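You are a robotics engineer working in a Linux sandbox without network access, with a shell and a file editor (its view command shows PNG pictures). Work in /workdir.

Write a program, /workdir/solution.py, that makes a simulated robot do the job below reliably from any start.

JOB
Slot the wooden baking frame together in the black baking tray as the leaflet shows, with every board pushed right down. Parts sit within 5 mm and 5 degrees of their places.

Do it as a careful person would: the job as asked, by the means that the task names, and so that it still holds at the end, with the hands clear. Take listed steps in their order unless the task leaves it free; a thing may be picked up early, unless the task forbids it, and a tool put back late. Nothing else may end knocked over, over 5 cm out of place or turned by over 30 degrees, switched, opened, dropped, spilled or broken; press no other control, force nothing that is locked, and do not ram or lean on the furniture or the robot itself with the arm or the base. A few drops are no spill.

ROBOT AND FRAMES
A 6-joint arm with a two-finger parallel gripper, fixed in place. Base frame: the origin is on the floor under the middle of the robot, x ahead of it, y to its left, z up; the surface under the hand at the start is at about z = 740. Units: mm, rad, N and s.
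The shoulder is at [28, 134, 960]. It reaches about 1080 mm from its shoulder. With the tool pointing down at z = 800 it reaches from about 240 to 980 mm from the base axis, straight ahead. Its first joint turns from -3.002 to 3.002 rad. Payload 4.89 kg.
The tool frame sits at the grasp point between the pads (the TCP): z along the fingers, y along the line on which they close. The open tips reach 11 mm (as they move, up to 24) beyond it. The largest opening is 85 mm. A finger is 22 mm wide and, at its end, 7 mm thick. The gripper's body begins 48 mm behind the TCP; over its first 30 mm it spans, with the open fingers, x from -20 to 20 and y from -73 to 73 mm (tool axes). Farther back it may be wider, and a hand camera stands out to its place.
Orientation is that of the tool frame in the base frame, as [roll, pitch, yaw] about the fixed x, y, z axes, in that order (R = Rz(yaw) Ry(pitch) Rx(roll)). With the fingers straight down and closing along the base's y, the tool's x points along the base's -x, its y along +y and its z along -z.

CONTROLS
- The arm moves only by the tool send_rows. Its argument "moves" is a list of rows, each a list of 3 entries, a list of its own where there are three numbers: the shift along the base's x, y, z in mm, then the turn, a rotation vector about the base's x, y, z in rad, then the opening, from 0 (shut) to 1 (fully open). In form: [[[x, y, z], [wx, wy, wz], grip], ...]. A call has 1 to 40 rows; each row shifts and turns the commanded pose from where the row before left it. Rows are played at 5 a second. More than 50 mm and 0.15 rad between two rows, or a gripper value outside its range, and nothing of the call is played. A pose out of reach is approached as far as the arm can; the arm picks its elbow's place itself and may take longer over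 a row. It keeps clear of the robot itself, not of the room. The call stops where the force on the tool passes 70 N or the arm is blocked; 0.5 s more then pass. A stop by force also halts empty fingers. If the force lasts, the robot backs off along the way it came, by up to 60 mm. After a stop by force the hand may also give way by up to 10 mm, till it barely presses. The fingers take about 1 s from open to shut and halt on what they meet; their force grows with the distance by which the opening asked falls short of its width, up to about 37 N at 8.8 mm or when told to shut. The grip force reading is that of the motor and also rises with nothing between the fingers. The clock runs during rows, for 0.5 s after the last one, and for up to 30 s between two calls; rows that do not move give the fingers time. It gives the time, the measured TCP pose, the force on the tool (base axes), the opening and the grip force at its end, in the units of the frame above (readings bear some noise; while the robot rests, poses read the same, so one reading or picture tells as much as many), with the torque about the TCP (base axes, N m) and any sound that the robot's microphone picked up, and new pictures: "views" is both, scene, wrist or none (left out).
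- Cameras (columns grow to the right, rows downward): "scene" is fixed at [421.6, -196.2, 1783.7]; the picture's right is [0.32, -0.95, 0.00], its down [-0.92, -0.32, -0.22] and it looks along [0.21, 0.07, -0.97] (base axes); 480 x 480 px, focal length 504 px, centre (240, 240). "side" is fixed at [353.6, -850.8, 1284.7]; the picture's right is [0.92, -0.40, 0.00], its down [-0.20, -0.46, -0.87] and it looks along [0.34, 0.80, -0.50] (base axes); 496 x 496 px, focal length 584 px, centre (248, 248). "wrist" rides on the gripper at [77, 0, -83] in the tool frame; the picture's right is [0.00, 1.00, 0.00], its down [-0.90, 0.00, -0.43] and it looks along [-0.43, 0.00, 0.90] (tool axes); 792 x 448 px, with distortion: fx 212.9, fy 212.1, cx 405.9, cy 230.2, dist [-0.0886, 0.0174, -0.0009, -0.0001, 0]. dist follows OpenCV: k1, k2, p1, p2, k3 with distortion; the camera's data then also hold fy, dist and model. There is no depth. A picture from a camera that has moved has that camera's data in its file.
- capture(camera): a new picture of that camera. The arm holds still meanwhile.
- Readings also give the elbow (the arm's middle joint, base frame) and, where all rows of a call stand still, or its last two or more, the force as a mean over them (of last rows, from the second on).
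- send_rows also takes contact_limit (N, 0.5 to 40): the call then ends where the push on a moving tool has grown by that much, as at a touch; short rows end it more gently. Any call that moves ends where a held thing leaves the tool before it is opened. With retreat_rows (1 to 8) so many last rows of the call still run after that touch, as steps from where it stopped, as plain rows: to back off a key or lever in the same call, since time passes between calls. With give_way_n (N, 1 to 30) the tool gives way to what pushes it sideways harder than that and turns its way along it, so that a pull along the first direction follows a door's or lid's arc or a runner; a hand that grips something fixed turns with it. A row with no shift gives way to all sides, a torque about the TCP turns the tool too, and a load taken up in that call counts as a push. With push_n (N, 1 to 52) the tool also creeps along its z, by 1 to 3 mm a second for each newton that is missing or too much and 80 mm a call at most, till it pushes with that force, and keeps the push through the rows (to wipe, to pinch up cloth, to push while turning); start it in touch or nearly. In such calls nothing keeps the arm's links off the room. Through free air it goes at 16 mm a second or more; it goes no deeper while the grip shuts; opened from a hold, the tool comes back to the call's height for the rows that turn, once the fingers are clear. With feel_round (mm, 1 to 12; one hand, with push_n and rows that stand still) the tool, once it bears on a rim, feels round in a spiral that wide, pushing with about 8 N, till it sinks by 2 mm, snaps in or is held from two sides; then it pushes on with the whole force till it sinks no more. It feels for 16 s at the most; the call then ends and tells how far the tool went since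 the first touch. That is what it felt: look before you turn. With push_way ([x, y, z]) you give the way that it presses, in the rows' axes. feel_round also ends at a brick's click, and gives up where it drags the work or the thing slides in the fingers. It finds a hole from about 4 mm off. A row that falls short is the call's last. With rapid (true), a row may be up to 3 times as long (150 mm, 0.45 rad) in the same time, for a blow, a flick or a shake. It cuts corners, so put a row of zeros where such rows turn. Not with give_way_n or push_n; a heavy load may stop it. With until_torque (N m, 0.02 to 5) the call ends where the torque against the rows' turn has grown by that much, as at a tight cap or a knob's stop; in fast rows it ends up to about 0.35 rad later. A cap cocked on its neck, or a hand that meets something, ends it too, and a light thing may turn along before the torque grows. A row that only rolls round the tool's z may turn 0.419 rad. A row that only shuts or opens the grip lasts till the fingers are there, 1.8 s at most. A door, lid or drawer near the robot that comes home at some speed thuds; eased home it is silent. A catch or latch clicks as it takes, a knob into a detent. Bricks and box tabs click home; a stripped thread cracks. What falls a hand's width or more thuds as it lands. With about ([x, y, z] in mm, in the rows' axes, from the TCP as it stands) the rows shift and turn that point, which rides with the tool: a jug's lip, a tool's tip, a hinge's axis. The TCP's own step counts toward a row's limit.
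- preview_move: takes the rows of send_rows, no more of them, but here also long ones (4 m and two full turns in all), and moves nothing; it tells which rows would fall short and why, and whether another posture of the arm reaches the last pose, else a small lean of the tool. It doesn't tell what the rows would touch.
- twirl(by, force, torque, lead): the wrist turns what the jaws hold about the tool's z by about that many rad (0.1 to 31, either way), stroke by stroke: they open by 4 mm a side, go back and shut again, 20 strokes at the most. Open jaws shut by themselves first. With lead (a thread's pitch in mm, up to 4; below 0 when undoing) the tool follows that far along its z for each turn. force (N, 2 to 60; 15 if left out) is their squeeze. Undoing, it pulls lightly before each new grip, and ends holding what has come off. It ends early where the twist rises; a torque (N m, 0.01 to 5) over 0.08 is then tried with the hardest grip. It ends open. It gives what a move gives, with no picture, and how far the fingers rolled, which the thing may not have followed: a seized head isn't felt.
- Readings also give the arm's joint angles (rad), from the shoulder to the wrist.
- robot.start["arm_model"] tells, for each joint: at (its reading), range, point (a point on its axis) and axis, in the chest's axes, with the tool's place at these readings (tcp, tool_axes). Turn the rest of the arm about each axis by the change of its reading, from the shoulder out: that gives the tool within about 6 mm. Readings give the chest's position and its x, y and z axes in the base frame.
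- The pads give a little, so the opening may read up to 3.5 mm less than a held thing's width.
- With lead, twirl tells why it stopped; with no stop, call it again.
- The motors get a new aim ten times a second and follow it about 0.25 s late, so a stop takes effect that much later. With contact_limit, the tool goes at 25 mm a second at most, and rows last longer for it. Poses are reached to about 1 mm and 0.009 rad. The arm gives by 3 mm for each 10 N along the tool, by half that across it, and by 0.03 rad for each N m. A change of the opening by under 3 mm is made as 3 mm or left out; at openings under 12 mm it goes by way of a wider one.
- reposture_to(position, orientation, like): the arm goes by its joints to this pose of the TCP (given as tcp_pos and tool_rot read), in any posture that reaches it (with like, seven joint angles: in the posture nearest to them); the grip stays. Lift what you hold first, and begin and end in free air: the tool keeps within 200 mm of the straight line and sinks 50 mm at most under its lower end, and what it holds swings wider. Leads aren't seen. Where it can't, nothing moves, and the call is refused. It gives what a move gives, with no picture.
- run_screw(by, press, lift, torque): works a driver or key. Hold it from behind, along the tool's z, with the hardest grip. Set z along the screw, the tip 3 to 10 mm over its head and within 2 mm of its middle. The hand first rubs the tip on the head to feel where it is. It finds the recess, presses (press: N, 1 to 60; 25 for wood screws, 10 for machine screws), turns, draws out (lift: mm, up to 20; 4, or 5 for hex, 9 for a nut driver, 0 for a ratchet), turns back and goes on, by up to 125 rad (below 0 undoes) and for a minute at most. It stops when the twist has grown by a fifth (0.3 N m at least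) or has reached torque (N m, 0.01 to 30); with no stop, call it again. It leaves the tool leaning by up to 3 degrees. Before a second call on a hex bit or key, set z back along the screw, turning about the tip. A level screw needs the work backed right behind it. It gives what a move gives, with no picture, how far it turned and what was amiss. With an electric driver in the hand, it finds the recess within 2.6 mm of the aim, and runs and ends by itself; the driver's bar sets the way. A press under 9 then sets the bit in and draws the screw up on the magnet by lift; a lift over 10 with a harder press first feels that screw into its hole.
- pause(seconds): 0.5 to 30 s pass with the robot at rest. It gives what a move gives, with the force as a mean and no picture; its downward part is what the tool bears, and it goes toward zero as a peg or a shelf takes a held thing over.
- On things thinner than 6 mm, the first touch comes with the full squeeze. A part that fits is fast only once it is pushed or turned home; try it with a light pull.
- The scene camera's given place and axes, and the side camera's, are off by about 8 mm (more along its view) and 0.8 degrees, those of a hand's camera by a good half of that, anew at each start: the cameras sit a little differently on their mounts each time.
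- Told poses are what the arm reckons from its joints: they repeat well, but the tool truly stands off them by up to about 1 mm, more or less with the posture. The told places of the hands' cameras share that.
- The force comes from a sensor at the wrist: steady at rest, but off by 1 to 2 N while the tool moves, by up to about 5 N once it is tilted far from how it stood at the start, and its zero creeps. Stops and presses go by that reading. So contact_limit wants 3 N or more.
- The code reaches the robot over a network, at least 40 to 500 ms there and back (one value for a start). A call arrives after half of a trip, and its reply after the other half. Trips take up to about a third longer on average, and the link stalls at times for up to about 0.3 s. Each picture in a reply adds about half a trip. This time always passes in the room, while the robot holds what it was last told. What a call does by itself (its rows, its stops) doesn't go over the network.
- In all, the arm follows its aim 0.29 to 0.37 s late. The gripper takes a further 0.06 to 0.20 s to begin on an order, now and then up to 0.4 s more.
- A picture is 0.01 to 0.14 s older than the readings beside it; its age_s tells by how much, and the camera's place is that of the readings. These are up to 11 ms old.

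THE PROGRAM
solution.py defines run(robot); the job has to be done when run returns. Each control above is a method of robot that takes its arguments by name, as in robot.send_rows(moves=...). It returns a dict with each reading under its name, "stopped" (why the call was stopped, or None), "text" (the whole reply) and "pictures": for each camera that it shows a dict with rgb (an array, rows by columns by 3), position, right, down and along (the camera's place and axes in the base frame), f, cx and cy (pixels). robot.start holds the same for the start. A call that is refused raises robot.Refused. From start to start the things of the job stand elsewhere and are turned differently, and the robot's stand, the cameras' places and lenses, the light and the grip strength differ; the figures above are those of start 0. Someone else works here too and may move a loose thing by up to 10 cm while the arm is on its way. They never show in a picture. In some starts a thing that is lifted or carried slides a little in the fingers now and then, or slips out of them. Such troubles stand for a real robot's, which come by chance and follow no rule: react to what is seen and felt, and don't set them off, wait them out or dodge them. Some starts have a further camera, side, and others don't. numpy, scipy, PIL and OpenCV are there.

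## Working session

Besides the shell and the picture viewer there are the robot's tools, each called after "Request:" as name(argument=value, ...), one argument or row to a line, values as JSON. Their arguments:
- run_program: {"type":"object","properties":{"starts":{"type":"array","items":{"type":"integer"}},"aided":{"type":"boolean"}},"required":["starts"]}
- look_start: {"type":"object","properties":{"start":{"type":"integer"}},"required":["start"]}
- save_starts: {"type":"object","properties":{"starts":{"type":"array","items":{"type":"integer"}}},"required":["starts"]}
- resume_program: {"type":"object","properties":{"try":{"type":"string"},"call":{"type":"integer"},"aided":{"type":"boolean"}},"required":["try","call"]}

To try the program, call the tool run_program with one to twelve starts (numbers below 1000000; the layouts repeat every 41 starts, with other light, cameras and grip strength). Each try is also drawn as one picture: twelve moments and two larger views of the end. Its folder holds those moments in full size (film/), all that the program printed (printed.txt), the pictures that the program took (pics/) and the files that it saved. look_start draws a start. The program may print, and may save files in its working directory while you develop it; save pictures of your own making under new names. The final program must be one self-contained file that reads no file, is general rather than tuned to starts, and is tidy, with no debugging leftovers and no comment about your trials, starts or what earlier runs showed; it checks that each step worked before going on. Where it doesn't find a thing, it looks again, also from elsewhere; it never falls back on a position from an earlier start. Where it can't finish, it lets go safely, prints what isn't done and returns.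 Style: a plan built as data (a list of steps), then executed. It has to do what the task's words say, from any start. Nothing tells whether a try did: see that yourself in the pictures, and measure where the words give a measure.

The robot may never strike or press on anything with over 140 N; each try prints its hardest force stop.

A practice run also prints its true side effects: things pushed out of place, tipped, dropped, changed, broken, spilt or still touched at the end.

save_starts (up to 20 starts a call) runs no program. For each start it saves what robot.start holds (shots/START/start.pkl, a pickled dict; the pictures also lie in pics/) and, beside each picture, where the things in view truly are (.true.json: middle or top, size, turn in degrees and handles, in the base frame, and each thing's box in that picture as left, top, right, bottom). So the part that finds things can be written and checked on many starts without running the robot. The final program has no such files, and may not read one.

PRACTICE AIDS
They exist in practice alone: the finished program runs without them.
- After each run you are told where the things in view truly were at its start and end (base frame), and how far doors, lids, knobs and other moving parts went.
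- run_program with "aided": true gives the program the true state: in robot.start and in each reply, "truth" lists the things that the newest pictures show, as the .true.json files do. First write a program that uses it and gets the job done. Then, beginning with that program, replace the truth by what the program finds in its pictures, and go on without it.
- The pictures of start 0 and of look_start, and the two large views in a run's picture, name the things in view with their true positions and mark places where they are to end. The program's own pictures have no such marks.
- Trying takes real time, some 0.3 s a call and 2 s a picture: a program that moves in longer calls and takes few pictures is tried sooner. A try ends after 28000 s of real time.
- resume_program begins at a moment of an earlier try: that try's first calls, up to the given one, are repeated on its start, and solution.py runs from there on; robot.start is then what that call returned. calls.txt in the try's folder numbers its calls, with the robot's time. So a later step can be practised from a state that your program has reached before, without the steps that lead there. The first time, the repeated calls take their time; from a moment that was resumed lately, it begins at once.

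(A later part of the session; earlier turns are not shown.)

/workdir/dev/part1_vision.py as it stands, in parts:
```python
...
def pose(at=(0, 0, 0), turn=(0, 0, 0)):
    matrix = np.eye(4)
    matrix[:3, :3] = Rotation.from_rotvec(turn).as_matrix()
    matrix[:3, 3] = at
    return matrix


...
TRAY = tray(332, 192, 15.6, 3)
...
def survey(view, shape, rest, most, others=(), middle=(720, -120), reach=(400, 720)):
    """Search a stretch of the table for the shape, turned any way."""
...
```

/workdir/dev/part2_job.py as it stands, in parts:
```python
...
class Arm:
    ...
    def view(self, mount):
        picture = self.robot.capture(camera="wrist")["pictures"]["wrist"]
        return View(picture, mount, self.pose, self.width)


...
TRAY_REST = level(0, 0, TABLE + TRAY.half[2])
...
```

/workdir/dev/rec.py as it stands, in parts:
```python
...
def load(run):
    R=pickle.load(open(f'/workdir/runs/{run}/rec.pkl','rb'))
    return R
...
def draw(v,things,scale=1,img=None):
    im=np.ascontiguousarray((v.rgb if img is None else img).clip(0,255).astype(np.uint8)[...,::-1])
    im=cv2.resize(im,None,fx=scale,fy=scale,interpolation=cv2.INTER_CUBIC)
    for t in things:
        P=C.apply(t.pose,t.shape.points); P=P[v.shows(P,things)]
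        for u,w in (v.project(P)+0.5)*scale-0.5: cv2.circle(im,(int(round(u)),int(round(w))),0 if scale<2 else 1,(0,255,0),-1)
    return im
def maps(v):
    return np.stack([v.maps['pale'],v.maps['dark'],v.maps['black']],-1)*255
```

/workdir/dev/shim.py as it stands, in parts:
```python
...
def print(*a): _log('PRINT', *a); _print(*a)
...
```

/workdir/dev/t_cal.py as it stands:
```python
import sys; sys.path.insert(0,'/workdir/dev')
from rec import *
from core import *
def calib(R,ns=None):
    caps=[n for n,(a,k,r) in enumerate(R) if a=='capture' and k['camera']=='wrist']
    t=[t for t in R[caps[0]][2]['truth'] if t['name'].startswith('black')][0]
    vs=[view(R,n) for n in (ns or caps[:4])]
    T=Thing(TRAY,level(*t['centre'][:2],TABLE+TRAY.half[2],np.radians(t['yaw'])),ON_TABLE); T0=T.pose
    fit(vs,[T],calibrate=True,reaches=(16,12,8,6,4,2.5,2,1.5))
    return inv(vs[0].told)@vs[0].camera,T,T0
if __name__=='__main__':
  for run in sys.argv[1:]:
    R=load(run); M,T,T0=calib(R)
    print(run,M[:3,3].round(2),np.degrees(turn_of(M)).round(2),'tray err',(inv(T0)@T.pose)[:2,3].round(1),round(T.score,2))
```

View /workdir/dev/o.png

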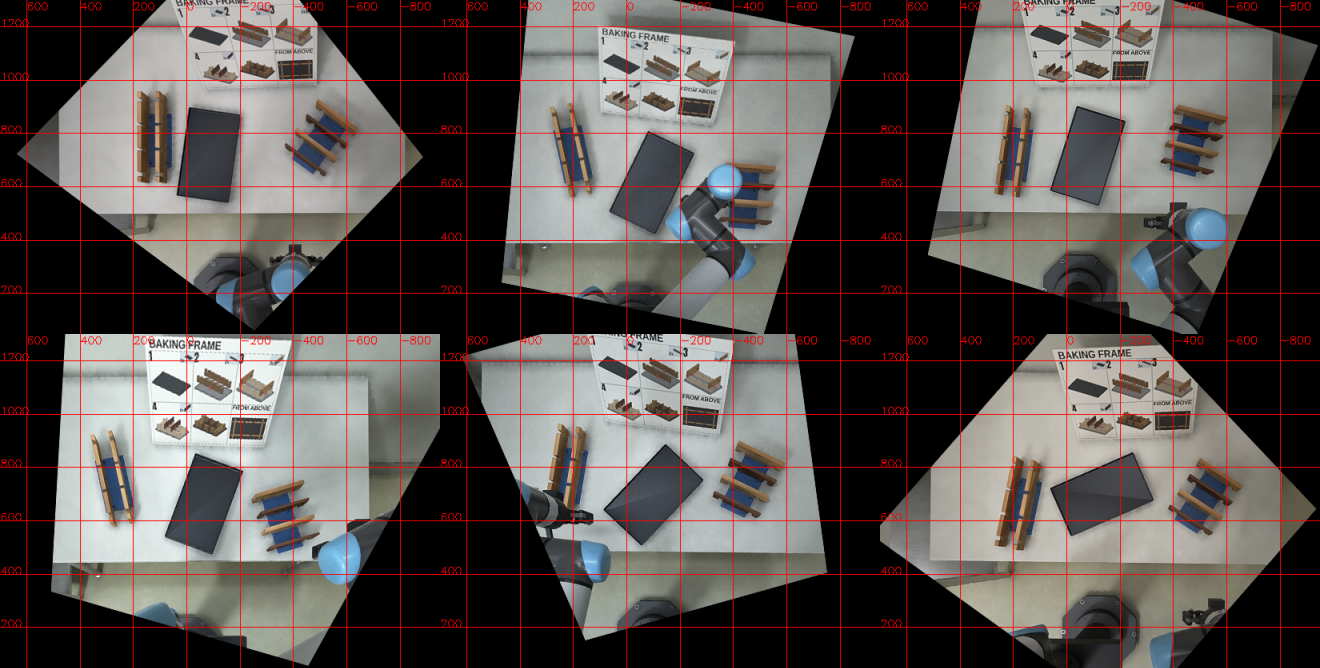

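Request:
run_program(
  starts=[4,5,6,7,8,9,10,11,12,13],
  aided=true,
)

```text
start 4: the program ran to its end; ended at 66 s after 16 calls; force stops 0; side effects: none; picture: runs/014_start4/film.png
truly, at the start (base frame, mm): black baking tray middle [588.0, -51.0, 748.0], turned 90.0 degrees; long board middle [648.0, 228.0, 775.0], turned -2.0 degrees; end board middle [619.0, -451.0, 775.0], turned -100.0 degrees; thin divider middle [556.0, -441.0, 775.0], turned -100.0 degrees; long board middle [646.0, 164.0, 775.0], turned -2.0 degrees; end board middle [745.0, -472.0, 775.0], turned -100.0 degrees; thin divider middle [682.0, -462.0, 775.0], turned -100.0 degrees; drying stand middle [647.0, 196.0, 751.0], turned -2.0 degrees
truly, at the end (base frame, mm): black baking tray middle [588.0, -51.0, 748.0], turned 90.0 degrees; long board middle [648.0, 228.0, 775.0], turned -2.0 degrees; end board middle [619.0, -451.0, 775.0], turned -100.0 degrees; thin divider middle [556.0, -441.0, 775.0], turned -100.0 degrees; long board middle [646.0, 164.0, 775.0], turned -2.0 degrees; end board middle [745.0, -472.0, 775.0], turned -100.0 degrees; thin divider middle [682.0, -462.0, 775.0], turned -100.0 degrees; drying stand middle [647.0, 196.0, 751.0], turned -2.0 degrees; baking frame leaflet middle [939.0, -160.0, 873.0], turned -81.0 degrees; drying stand middle [650.0, -457.0, 751.0], turned -100.0 degrees
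measure the tray: the hand camera does not find the tray
measure the tray: the hand camera does not find the tray
measure the tray: the hand camera does not find the tray
measure the tray: the hand camera does not find the tray

start 5: the program ran to its end; ended at 283 s after 160 calls; force stops 0; side effects: frame divider0 is still touched; picture: runs/014_start5/film.png
truly, at the start (base frame, mm): black baking tray middle [619.0, -84.0, 748.0], turned -26.0 degrees; long board middle [719.0, 240.0, 775.0], turned 12.0 degrees; end board middle [536.0, -425.0, 775.0], turned -94.0 degrees; thin divider middle [472.0, -420.0, 775.0], turned -94.0 degrees; long board middle [733.0, 177.0, 775.0], turned 12.0 degrees; end board middle [664.0, -434.0, 775.0], turned -94.0 degrees; thin divider middle [600.0, -430.0, 775.0], turned -94.0 degrees; drying stand middle [568.0, -427.0, 751.0], turned -94.0 degrees
truly, at the end (base frame, mm): black baking tray middle [617.0, -88.0, 748.0], turned -26.0 degrees; long board middle [591.0, -145.0, 773.0], turned -26.0 degrees; end board middle [735.0, -149.0, 773.0], turned -115.0 degrees; thin divider middle [655.0, -112.0, 841.0], turned -115.0 degrees; long board middle [641.0, -36.0, 773.0], turned -26.0 degrees; end board middle [498.0, -32.0, 773.0], turned -115.0 degrees; thin divider middle [577.0, -71.0, 773.0], turned -115.0 degrees; baking frame leaflet middle [952.0, -114.0, 873.0], turned -97.0 degrees; drying stand middle [726.0, 209.0, 751.0], turned 12.0 degrees; drying stand middle [568.0, -427.0, 751.0], turned -94.0 degrees
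slot in the second divider: the thin divider does not go right down
slot in the second divider: the thin divider does not go right down
slot in the second divider: the thin divider does not go right down
slot in the second divider: the thin divider does not go right down

start 6: the program ran to its end; ended at 295 s after 158 calls; force stops 0; side effects: frame divider0 is still touched; picture: runs/014_start6/film.png
truly, at the start (base frame, mm): black baking tray middle [729.0, -132.0, 748.0], turned 85.0 degrees; long board middle [628.0, 148.0, 775.0], turned 3.0 degrees; end board middle [600.0, -472.0, 775.0], turned -113.0 degrees; thin divider middle [541.0, -447.0, 775.0], turned -113.0 degrees; long board middle [631.0, 84.0, 775.0], turned 3.0 degrees; end board middle [718.0, -522.0, 775.0], turned -113.0 degrees; thin divider middle [659.0, -497.0, 775.0], turned -113.0 degrees
truly, at the end (base frame, mm): black baking tray middle [729.0, -132.0, 748.0], turned 85.0 degrees; long board middle [669.0, -128.0, 773.0], turned 85.0 degrees; end board middle [718.0, -264.0, 773.0], turned 176.0 degrees; thin divider middle [701.0, -175.0, 839.0], turned 176.0 degrees; long board middle [789.0, -137.0, 773.0], turned 85.0 degrees; end board middle [740.0, -1.0, 773.0], turned 175.0 degrees; thin divider middle [732.0, -89.0, 773.0], turned 176.0 degrees; baking frame leaflet middle [960.0, -233.0, 873.0], turned -87.0 degrees; drying stand middle [629.0, 116.0, 751.0], turned 3.0 degrees; drying stand middle [630.0, -485.0, 751.0], turned -113.0 degrees
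slot in the second divider: the thin divider does not go right down
slot in the second divider: the thin divider does not go right down
slot in the second divider: the thin divider does not go right down
slot in the second divider: the hold on the thin divider is not clear

start 7: the program ran to its end; ended at 315 s after 147 calls; force stops 0; side effects: none; picture: runs/014_start7/film.png
truly, at the start (base frame, mm): black baking tray middle [721.0, -221.0, 748.0], turned -102.0 degrees; long board middle [745.0, 118.0, 775.0], turned 17.0 degrees; end board middle [646.0, -549.0, 775.0], turned -124.0 degrees; thin divider middle [593.0, -513.0, 775.0], turned -124.0 degrees; long board middle [764.0, 56.0, 775.0], turned 17.0 degrees; end board middle [752.0, -620.0, 775.0], turned -124.0 degrees; thin divider middle [699.0, -585.0, 775.0], turned -124.0 degrees; drying stand middle [672.0, -567.0, 751.0], turned -124.0 degrees
truly, at the end (base frame, mm): black baking tray middle [721.0, -221.0, 748.0], turned -102.0 degrees; long board middle [780.0, -235.0, 773.0], turned 77.0 degrees; end board middle [693.0, -351.0, 773.0], turned 168.0 degrees; thin divider middle [712.0, -266.0, 773.0], turned 168.0 degrees; long board middle [663.0, -210.0, 773.0], turned 77.0 degrees; end board middle [750.0, -94.0, 773.0], turned 168.0 degrees; thin divider middle [731.0, -180.0, 773.0], turned 168.0 degrees; baking frame leaflet middle [1057.0, -124.0, 873.0], turned -87.0 degrees; drying stand middle [755.0, 87.0, 751.0], turned 17.0 degrees; drying stand middle [669.0, -565.0, 751.0], turned -124.0 degrees

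start 8: the program ran to its end; ended at 245 s after 137 calls; force stops 0; side effects: none; picture: runs/014_start8/film.png
truly, at the start (base frame, mm): black baking tray middle [778.0, -140.0, 748.0], turned -179.0 degrees; long board middle [785.0, 301.0, 775.0], turned -22.0 degrees; end board middle [735.0, -384.0, 775.0], turned -100.0 degrees; thin divider middle [672.0, -373.0, 775.0], turned -100.0 degrees; long board middle [761.0, 242.0, 775.0], turned -22.0 degrees; end board middle [861.0, -406.0, 775.0], turned -100.0 degrees; thin divider middle [798.0, -395.0, 775.0], turned -100.0 degrees
truly, at the end (base frame, mm): black baking tray middle [778.0, -140.0, 748.0], turned -179.0 degrees; long board middle [777.0, -80.0, 773.0], turned 0.0 degrees; end board middle [647.0, -141.0, 773.0], turned -89.0 degrees; thin divider middle [735.0, -140.0, 773.0], turned -88.0 degrees; long board middle [780.0, -200.0, 773.0], turned 0.0 degrees; end board middle [911.0, -139.0, 773.0], turned -89.0 degrees; thin divider middle [823.0, -140.0, 773.0], turned -89.0 degrees; drying stand middle [767.0, -390.0, 751.0], turned -100.0 degrees; baking frame leaflet middle [1102.0, -19.0, 873.0], turned -90.0 degrees

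start 9: the program ran to its end; ended at 364 s after 199 calls; force stops 0; side effects: none; picture: runs/014_start9/film.png
truly, at the start (base frame, mm): black baking tray middle [710.0, -62.0, 748.0], turned -17.0 degrees; long board middle [720.0, 244.0, 775.0], turned -7.0 degrees; end board middle [733.0, -436.0, 775.0], turned -104.0 degrees; thin divider middle [671.0, -420.0, 775.0], turned -104.0 degrees; long board middle [712.0, 180.0, 775.0], turned -7.0 degrees; end board middle [857.0, -468.0, 775.0], turned -104.0 degrees; thin divider middle [795.0, -452.0, 775.0], turned -104.0 degrees; drying stand middle [764.0, -444.0, 751.0], turned -104.0 degrees
truly, at the end (base frame, mm): black baking tray middle [731.0, -68.0, 748.0], turned -18.0 degrees; long board middle [715.0, -125.0, 773.0], turned -18.0 degrees; end board middle [859.0, -108.0, 773.0], turned -108.0 degrees; thin divider middle [775.0, -81.0, 773.0], turned 72.0 degrees; long board middle [752.0, -10.0, 773.0], turned -18.0 degrees; end board middle [608.0, -27.0, 773.0], turned -108.0 degrees; thin divider middle [737.0, -454.0, 766.0], turned -83.0 degrees; drying stand middle [716.0, 212.0, 751.0], turned -7.0 degrees; baking frame leaflet middle [1067.0, -74.0, 873.0], turned -89.0 degrees
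stand the second long board in the tray: the arm was stopped on its way (stopped in row 5: the held thing left the tool; the commanded pose is now the measured one)
slot in the first divider: the arm was stopped on its way (stopped in row 6: the held thing left the tool; the commanded pose is now the measured one)
slot in the second divider: the thin divider is not where it was
slot in the second divider: the tray is not where it was

start 10: the program ran to its end; ended at 279 s after 141 calls; force stops 0; side effects: none; picture: runs/014_start10/film.png
truly, at the start (base frame, mm): black baking tray middle [757.0, -53.0, 748.0], turned -99.0 degrees; long board middle [828.0, 297.0, 775.0], turned 8.0 degrees; end board middle [752.0, -405.0, 775.0], turned -75.0 degrees; thin divider middle [690.0, -421.0, 775.0], turned -75.0 degrees; long board middle [836.0, 233.0, 775.0], turned 8.0 degrees; end board middle [876.0, -372.0, 775.0], turned -75.0 degrees; thin divider middle [814.0, -388.0, 775.0], turned -75.0 degrees; drying stand middle [783.0, -397.0, 751.0], turned -75.0 degrees
truly, at the end (base frame, mm): black baking tray middle [757.0, -53.0, 748.0], turned -99.0 degrees; long board middle [699.0, -44.0, 773.0], turned 81.0 degrees; end board middle [737.0, -184.0, 773.0], turned -9.0 degrees; thin divider middle [751.0, -97.0, 773.0], turned -9.0 degrees; long board middle [817.0, -63.0, 773.0], turned 81.0 degrees; end board middle [778.0, 77.0, 773.0], turned -9.0 degrees; thin divider middle [765.0, -10.0, 773.0], turned -9.0 degrees; baking frame leaflet middle [1122.0, 49.0, 873.0], turned -88.0 degrees; drying stand middle [832.0, 265.0, 751.0], turned 8.0 degrees; drying stand middle [783.0, -396.0, 751.0], turned -75.0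 degrees

start 11: the program ran to its end; ended at 272 s after 142 calls; force stops 0; side effects: none; picture: runs/014_start11/film.png
truly, at the start (base frame, mm): black baking tray middle [765.0, -125.0, 748.0], turned 1.0 degrees; long board middle [820.0, 133.0, 775.0], turned -15.0 degrees; end board middle [773.0, -363.0, 775.0], turned -84.0 degrees; thin divider middle [709.0, -370.0, 775.0], turned -84.0 degrees; long board middle [804.0, 71.0, 775.0], turned -15.0 degrees; end board middle [900.0, -349.0, 775.0], turned -84.0 degrees; thin divider middle [837.0, -356.0, 775.0], turned -84.0 degrees; drying stand middle [805.0, -360.0, 751.0], turned -84.0 degrees; drying stand middle [812.0, 102.0, 751.0], turned -15.0 degrees
truly, at the end (base frame, mm): black baking tray middle [765.0, -125.0, 748.0], turned 1.0 degrees; long board middle [765.0, -64.0, 773.0], turned 2.0 degrees; end board middle [635.0, -128.0, 773.0], turned -88.0 degrees; thin divider middle [723.0, -125.0, 773.0], turned -88.0 degrees; long board middle [769.0, -184.0, 773.0], turned 2.0 degrees; end board middle [899.0, -121.0, 773.0], turned -88.0 degrees; thin divider middle [811.0, -123.0, 773.0], turned -88.0 degrees; drying stand middle [812.0, 102.0, 751.0], turned -15.0 degrees; drying stand middle [803.0, -360.0, 751.0], turned -84.0 degrees; baking frame leaflet middle [1114.0, -181.0, 873.0], turned -85.0 degrees

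start 12: the program ran to its end; ended at 275 s after 149 calls; force stops 0; side effects: none; picture: runs/014_start12/film.png
truly, at the start (base frame, mm): black baking tray middle [741.0, -86.0, 748.0], turned -91.0 degrees; long board middle [721.0, 268.0, 775.0], turned 26.0 degrees; end board middle [735.0, -426.0, 775.0], turned -121.0 degrees; thin divider middle [680.0, -393.0, 775.0], turned -121.0 degrees; long board middle [749.0, 211.0, 775.0], turned 26.0 degrees; end board middle [844.0, -491.0, 775.0], turned -121.0 degrees; thin divider middle [789.0, -459.0, 775.0], turned -121.0 degrees; drying stand middle [762.0, -442.0, 751.0], turned -121.0 degrees
truly, at the end (base frame, mm): black baking tray middle [741.0, -86.0, 748.0], turned -91.0 degrees; long board middle [802.0, -89.0, 773.0], turned 89.0 degrees; end board middle [740.0, -219.0, 773.0], turned 179.0 degrees; thin divider middle [741.0, -131.0, 773.0], turned 179.0 degrees; long board middle [682.0, -86.0, 773.0], turned 89.0 degrees; end board middle [743.0, 44.0, 773.0], turned 179.0 degrees; thin divider middle [743.0, -43.0, 773.0], turned 179.0 degrees; baking frame leaflet middle [1044.0, -128.0, 873.0], turned -85.0 degrees; drying stand middle [735.0, 240.0, 751.0], turned 26.0 degrees; drying stand middle [762.0, -441.0, 751.0], turned -121.0 degrees

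start 13: the program ran to its end; ended at 236 s after 133 calls; force stops 0; side effects: none; picture: runs/014_start13/film.png
truly, at the start (base frame, mm): black baking tray middle [762.0, -174.0, 748.0], turned 26.0 degrees; long board middle [743.0, 162.0, 775.0], turned -14.0 degrees; end board middle [693.0, -521.0, 775.0], turned -65.0 degrees; thin divider middle [635.0, -548.0, 775.0], turned -65.0 degrees; long board middle [728.0, 100.0, 775.0], turned -14.0 degrees; end board middle [808.0, -466.0, 775.0], turned -65.0 degrees; thin divider middle [751.0, -493.0, 775.0], turned -65.0 degrees
truly, at the end (base frame, mm): black baking tray middle [762.0, -174.0, 748.0], turned 26.0 degrees; long board middle [735.0, -122.0, 773.0], turned 26.0 degrees; end board middle [643.0, -233.0, 773.0], turned -64.0 degrees; thin divider middle [722.0, -195.0, 773.0], turned -64.0 degrees; long board middle [788.0, -230.0, 773.0], turned 26.0 degrees; end board middle [880.0, -119.0, 773.0], turned -64.0 degrees; thin divider middle [801.0, -156.0, 773.0], turned -64.0 degrees; baking frame leaflet middle [1107.0, -165.0, 873.0], turned -93.0 degrees; drying stand middle [722.0, -507.0, 751.0], turned -65.0 degrees; drying stand middle [736.0, 131.0, 751.0], turned -14.0 degrees
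```

```bash
cd /workdir && grep -E "found|capture scene" runs/014_start4/log.txt | cut -c1-100 | head -3; echo; dev/lg 014_start5 PRINT 13 0 250; echo; dev/lg 014_start6 PRINT 13 0 250; echo; grep -n -E "PRINT|TRUTH.*(black|t[1-9])" runs/014_start9/log.txt | cut -c1-200
```

```text
  #2 capture scene
   found (596.8 -28.6 747.8 y-89.92 p0.00 r0.00) [('long', '(657.2 260.1 775.0 y-0.72 p0.00 r0.00)',
  #6 capture scene

== put_down ['thin divider']
  #124 t222 n19 d[186.6, 314.9, 76.9]  -> [659.0, -103.9, 894.3] F [-0.3, -1.4, 0.1] w 8.8  
  #125 capture wrist
     TRUTH thin (658 -105 876 y-116 t0)
   held (0.8 0.0 0.2 y-0.94 p6.00 r0.10) 0.89
   tray (619.6 -82.9 747.8 y-25.89 p-0.00 r-0.00) 0.97 l(-1.0 1.3 -0.4 y0.16 p-0.06 r0.33)0.91 l(-1.1 1.2 -0.2 y0.10 p-0.04 r0.11)0.75 e(1.3 0.3 -0.3 y-0.04 p-0.00 r0.24)0.90 e(0.5 1.2 -0.1 y-0.45 p-0.01 r0.36)0.89 t(3.0 1.1 -0.1 y-0.14 p0.00 r0.09)0
  #126 t225 n4 d[0.7, 0.8, -38.3]  -> [659.3, -103.7, 856.0] F [0.5, -0.3, 0.1] w 8.8  
  #127 capture wrist
     TRUTH thin (658 -107 839 y-115 t6)
   held (1.0 0.1 0.9 y-0.63 p3.00 r0.00) 0.95
  #130 t232 n18 d[0.0, 0.0, -61.0] cl6 -> [660.1, -103.5, 795.7] F [1.0, 0.4, 2.7] w 8.8  
  #131 t233 n11 d[0.0, 0.0, -13.0] cl10 -> [660.2, -103.4, 795.4] F [0.4, 0.1, 2.3] w 8.8 STOP in row 5: 
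  #132 t236 n13 d[0.0, 0.0, 60.8]  -> [659.7, -103.6, 855.9] F [0.0, -0.2, 0.0] w 8.8  
PRINT slot in the second divider: the thin divider does not go right down

== put_down ['thin divider']
  #130 t248 n19 d[184.6, 270.8, 76.5]  -> [726.1, -175.3, 895.0] F [0.1, 0.5, 0.2] w 8.8  
  #131 capture wrist
     TRUTH thin (725 -174 874 y176 t0)
   held (23.5 1.4 -3.1 y0.01 p-0.00 r-0.00) 0.5
   tray (729.1 -131.7 747.8 y85.28 p0.00 r-0.00) 0.94 l(-0.6 -0.2 -0.2 y0.01 p0.02 r0.07)0.90 l(0.3 -1.1 -0.4 y-0.00 p-0.01 r-0.26)0.69 e(-0.7 -0.2 -0.1 y-0.12 p-0.01 r0.19)0.80 e(1.5 0.4 -0.2 y0.10 p-0.01 r0.24)0.71 t(1.4 0.7 0.0 y-0.03 p-0.00 r0.17
  #132 t251 n5 d[-23.5, 0.3, -34.9]  -> [702.9, -175.3, 859.7] F [-0.1, 0.7, 0.4] w 8.8  
  #133 capture wrist
     TRUTH thin (702 -175 839 y176 t0)
   held (14.8 1.8 -3.3 y-0.08 p0.00 r-0.00) 0.54
  #136 t258 n18 d[0.0, 0.0, -61.0] cl6 -> [711.4, -176.2, 822.6] F [-0.1, 0.1, 0.7] w 8.8 STOP in row 13: 
  #137 t259 n10 d[-0.2, -0.2, -23.3] cl14 -> [711.5, -176.2, 822.5] F [-0.4, 0.3, 1.9] w 8.8 STOP in row 5: 
  #138 t262 n9 d[0.0, 0.0, 37.8]  -> [711.5, -176.3, 859.7] F [0.4, 0.3, -0.2] w 8.8  
PRINT slot in the second divider: the thin divider does not go right down

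3:     TRUTH black(710 -62 748 y-17 t0) end b(733 -436 775 y-104 t0) end b(857 -468 775 y-104 t0) long (712 180 775 y-7 t0) long (720 244 775 y-7 t0) thin (671 -420 775 y-104 t0) thin (795 -452 775 y-
61:PRINT stand the second long board in the tray: the arm was stopped on its way (stopped in row 5: the held thing left the tool; the commanded pose is now the measured one)
200:PRINT slot in the first divider: the arm was stopped on its way (stopped in row 6: the held thing left the tool; the commanded pose is now the measured one)
203:     TRUTH dryin(742 -438 751 y-104 t0) thin (737 -454 766 y-83 t90)
252:PRINT slot in the second divider: the thin divider is not where it was
275:     TRUTH black(731 -68 748 y-18 t0) end b(608 -27 773 y-108 t0) end b(859 -108 773 y-108 t0) long (715 -125 773 y-18 t0) long (752 -11 773 y-18 t0) thin (752 -73 873 y72 t0)
278:PRINT slot in the second divider: the tray is not where it was
```

```bash
cd /workdir && sed -n 252,280p runs/014_start9/log.txt | grep -v " n2 d" | cut -c1-170; python3 - <<'EOF'
import sys,re; sys.path.insert(0,'/workdir/dev')
from t_cal import *
ims=[]
for run,n in (('014_start5',125),('014_start6',131)):
    R=load(run); v=view(R,n); ims+=[draw(v,[])[:,300:500],draw(v,[],img=maps(v))[:,300:500]]
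R=load('014_start4'); v=view(R,4); ims.append(draw(v,[])[:,100:700])
print([(round(t.score,2),t.pose[:2,3]) for t in survey(v,TRAY,TRAY_REST,1,(),(596,-28),(140,140))])
cv2.imwrite('/workdir/dev/o.png',np.hstack(ims))
EOF
```

```text
PRINT slot in the second divider: the thin divider is not where it was
== fetch ['thin divider']
  #169 t302 n21 d[-355.6, 634.7, 30.0]  -> [299.1, 250.6, 1030.6] F [0.3, -0.9, 0.0] w 38.1  
  #170 capture scene
   found (712.2 -62.6 747.8 y-17.06 p0.00 r-0.00) [('thin', '(666.0 -42.7 775.0 y71.59 p0.00 r0.00)', 0.65)]
  #171 t308 n15 d[376.1, -262.3, -130.0]  -> [674.9, -12.2, 900.3] F [-0.2, -0.6, 0.2] w 38.1  
  #172 capture wrist
   sight thin divider guess (666.0 -42.7 775.0 y71.59 p0.00 r0.00) None
  #173 t310 n5 d[0.0, 0.0, 100.0]  -> [674.9, -12.2, 1000.3] F [0.4, 0.1, -0.5] w 38.1  
  #174 capture wrist
   sight thin divider guess (666.0 -42.7 775.0 y71.59 p0.00 r0.00) ('(668.1 -48.1 774.9 y71.86 p-0.00 r-0.00)', 0.85)
  #175 t313 n7 d[-8.1, -35.8, -166.1]  -> [666.5, -47.8, 834.6] F [0.3, -0.7, 0.0] w 38.1  
  #176 capture wrist
  #179 t318 n11 d[0.0, 0.0, -41.0] {'contact_limit': 6} -> [668.5, -49.5, 791.6] F [0.1, -0.4, 0.2] w 38.1  
  #180 t321 n4 d[0.0, 0.0, 0.0]  -> [668.5, -49.5, 791.6] F [-0.1, -0.4, 0.2] w 8.8  
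   grasped (668.2 -49.3 774.7 y71.91 p-0.01 r-0.00)
  #181 t323 n8 d[24.9, -6.3, 0.0] {'contact_limit': 8} -> [691.8, -55.7, 791.7] F [-3.9, 0.9, 0.5] w 8.8  
  #182 t324 n4 d[0.0, 0.0, 25.0]  -> [692.3, -55.8, 815.4] F [-2.7, 0.6, -2.5] w 8.8  
== put_down ['thin divider']
  #183 t326 n7 d[59.2, -18.8, 77.3]  -> [751.8, -74.2, 893.9] F [-0.4, -0.4, -1.0] w 8.8  
  #184 capture wrist
     TRUTH black(731 -68 748 y-18 t0) end b(608 -27 773 y-108 t0) end b(859 -108 773 y-108 t0) long (715 -125 773 y-18 t0) long (752 -11 773 y-18 t0) thin (752 -73 873 y7
   held (0.7 -1.4 -5.4 y0.01 p-0.00 r0.00) 0.71
   sight baking tray guess (712.2 -62.6 747.8 y-17.06 p0.00 r-0.00) None
PRINT slot in the second divider: the tray is not where it was
  #185 t334 n21 d[-452.3, 324.4, 135.0]  -> [299.7, 249.9, 1029.7] F [0.3, -0.4, -0.8] w 8.8  
  #186 capture scene
[(np.float64(0.43), array([ 522.25479452, -125.78356164]))]
```

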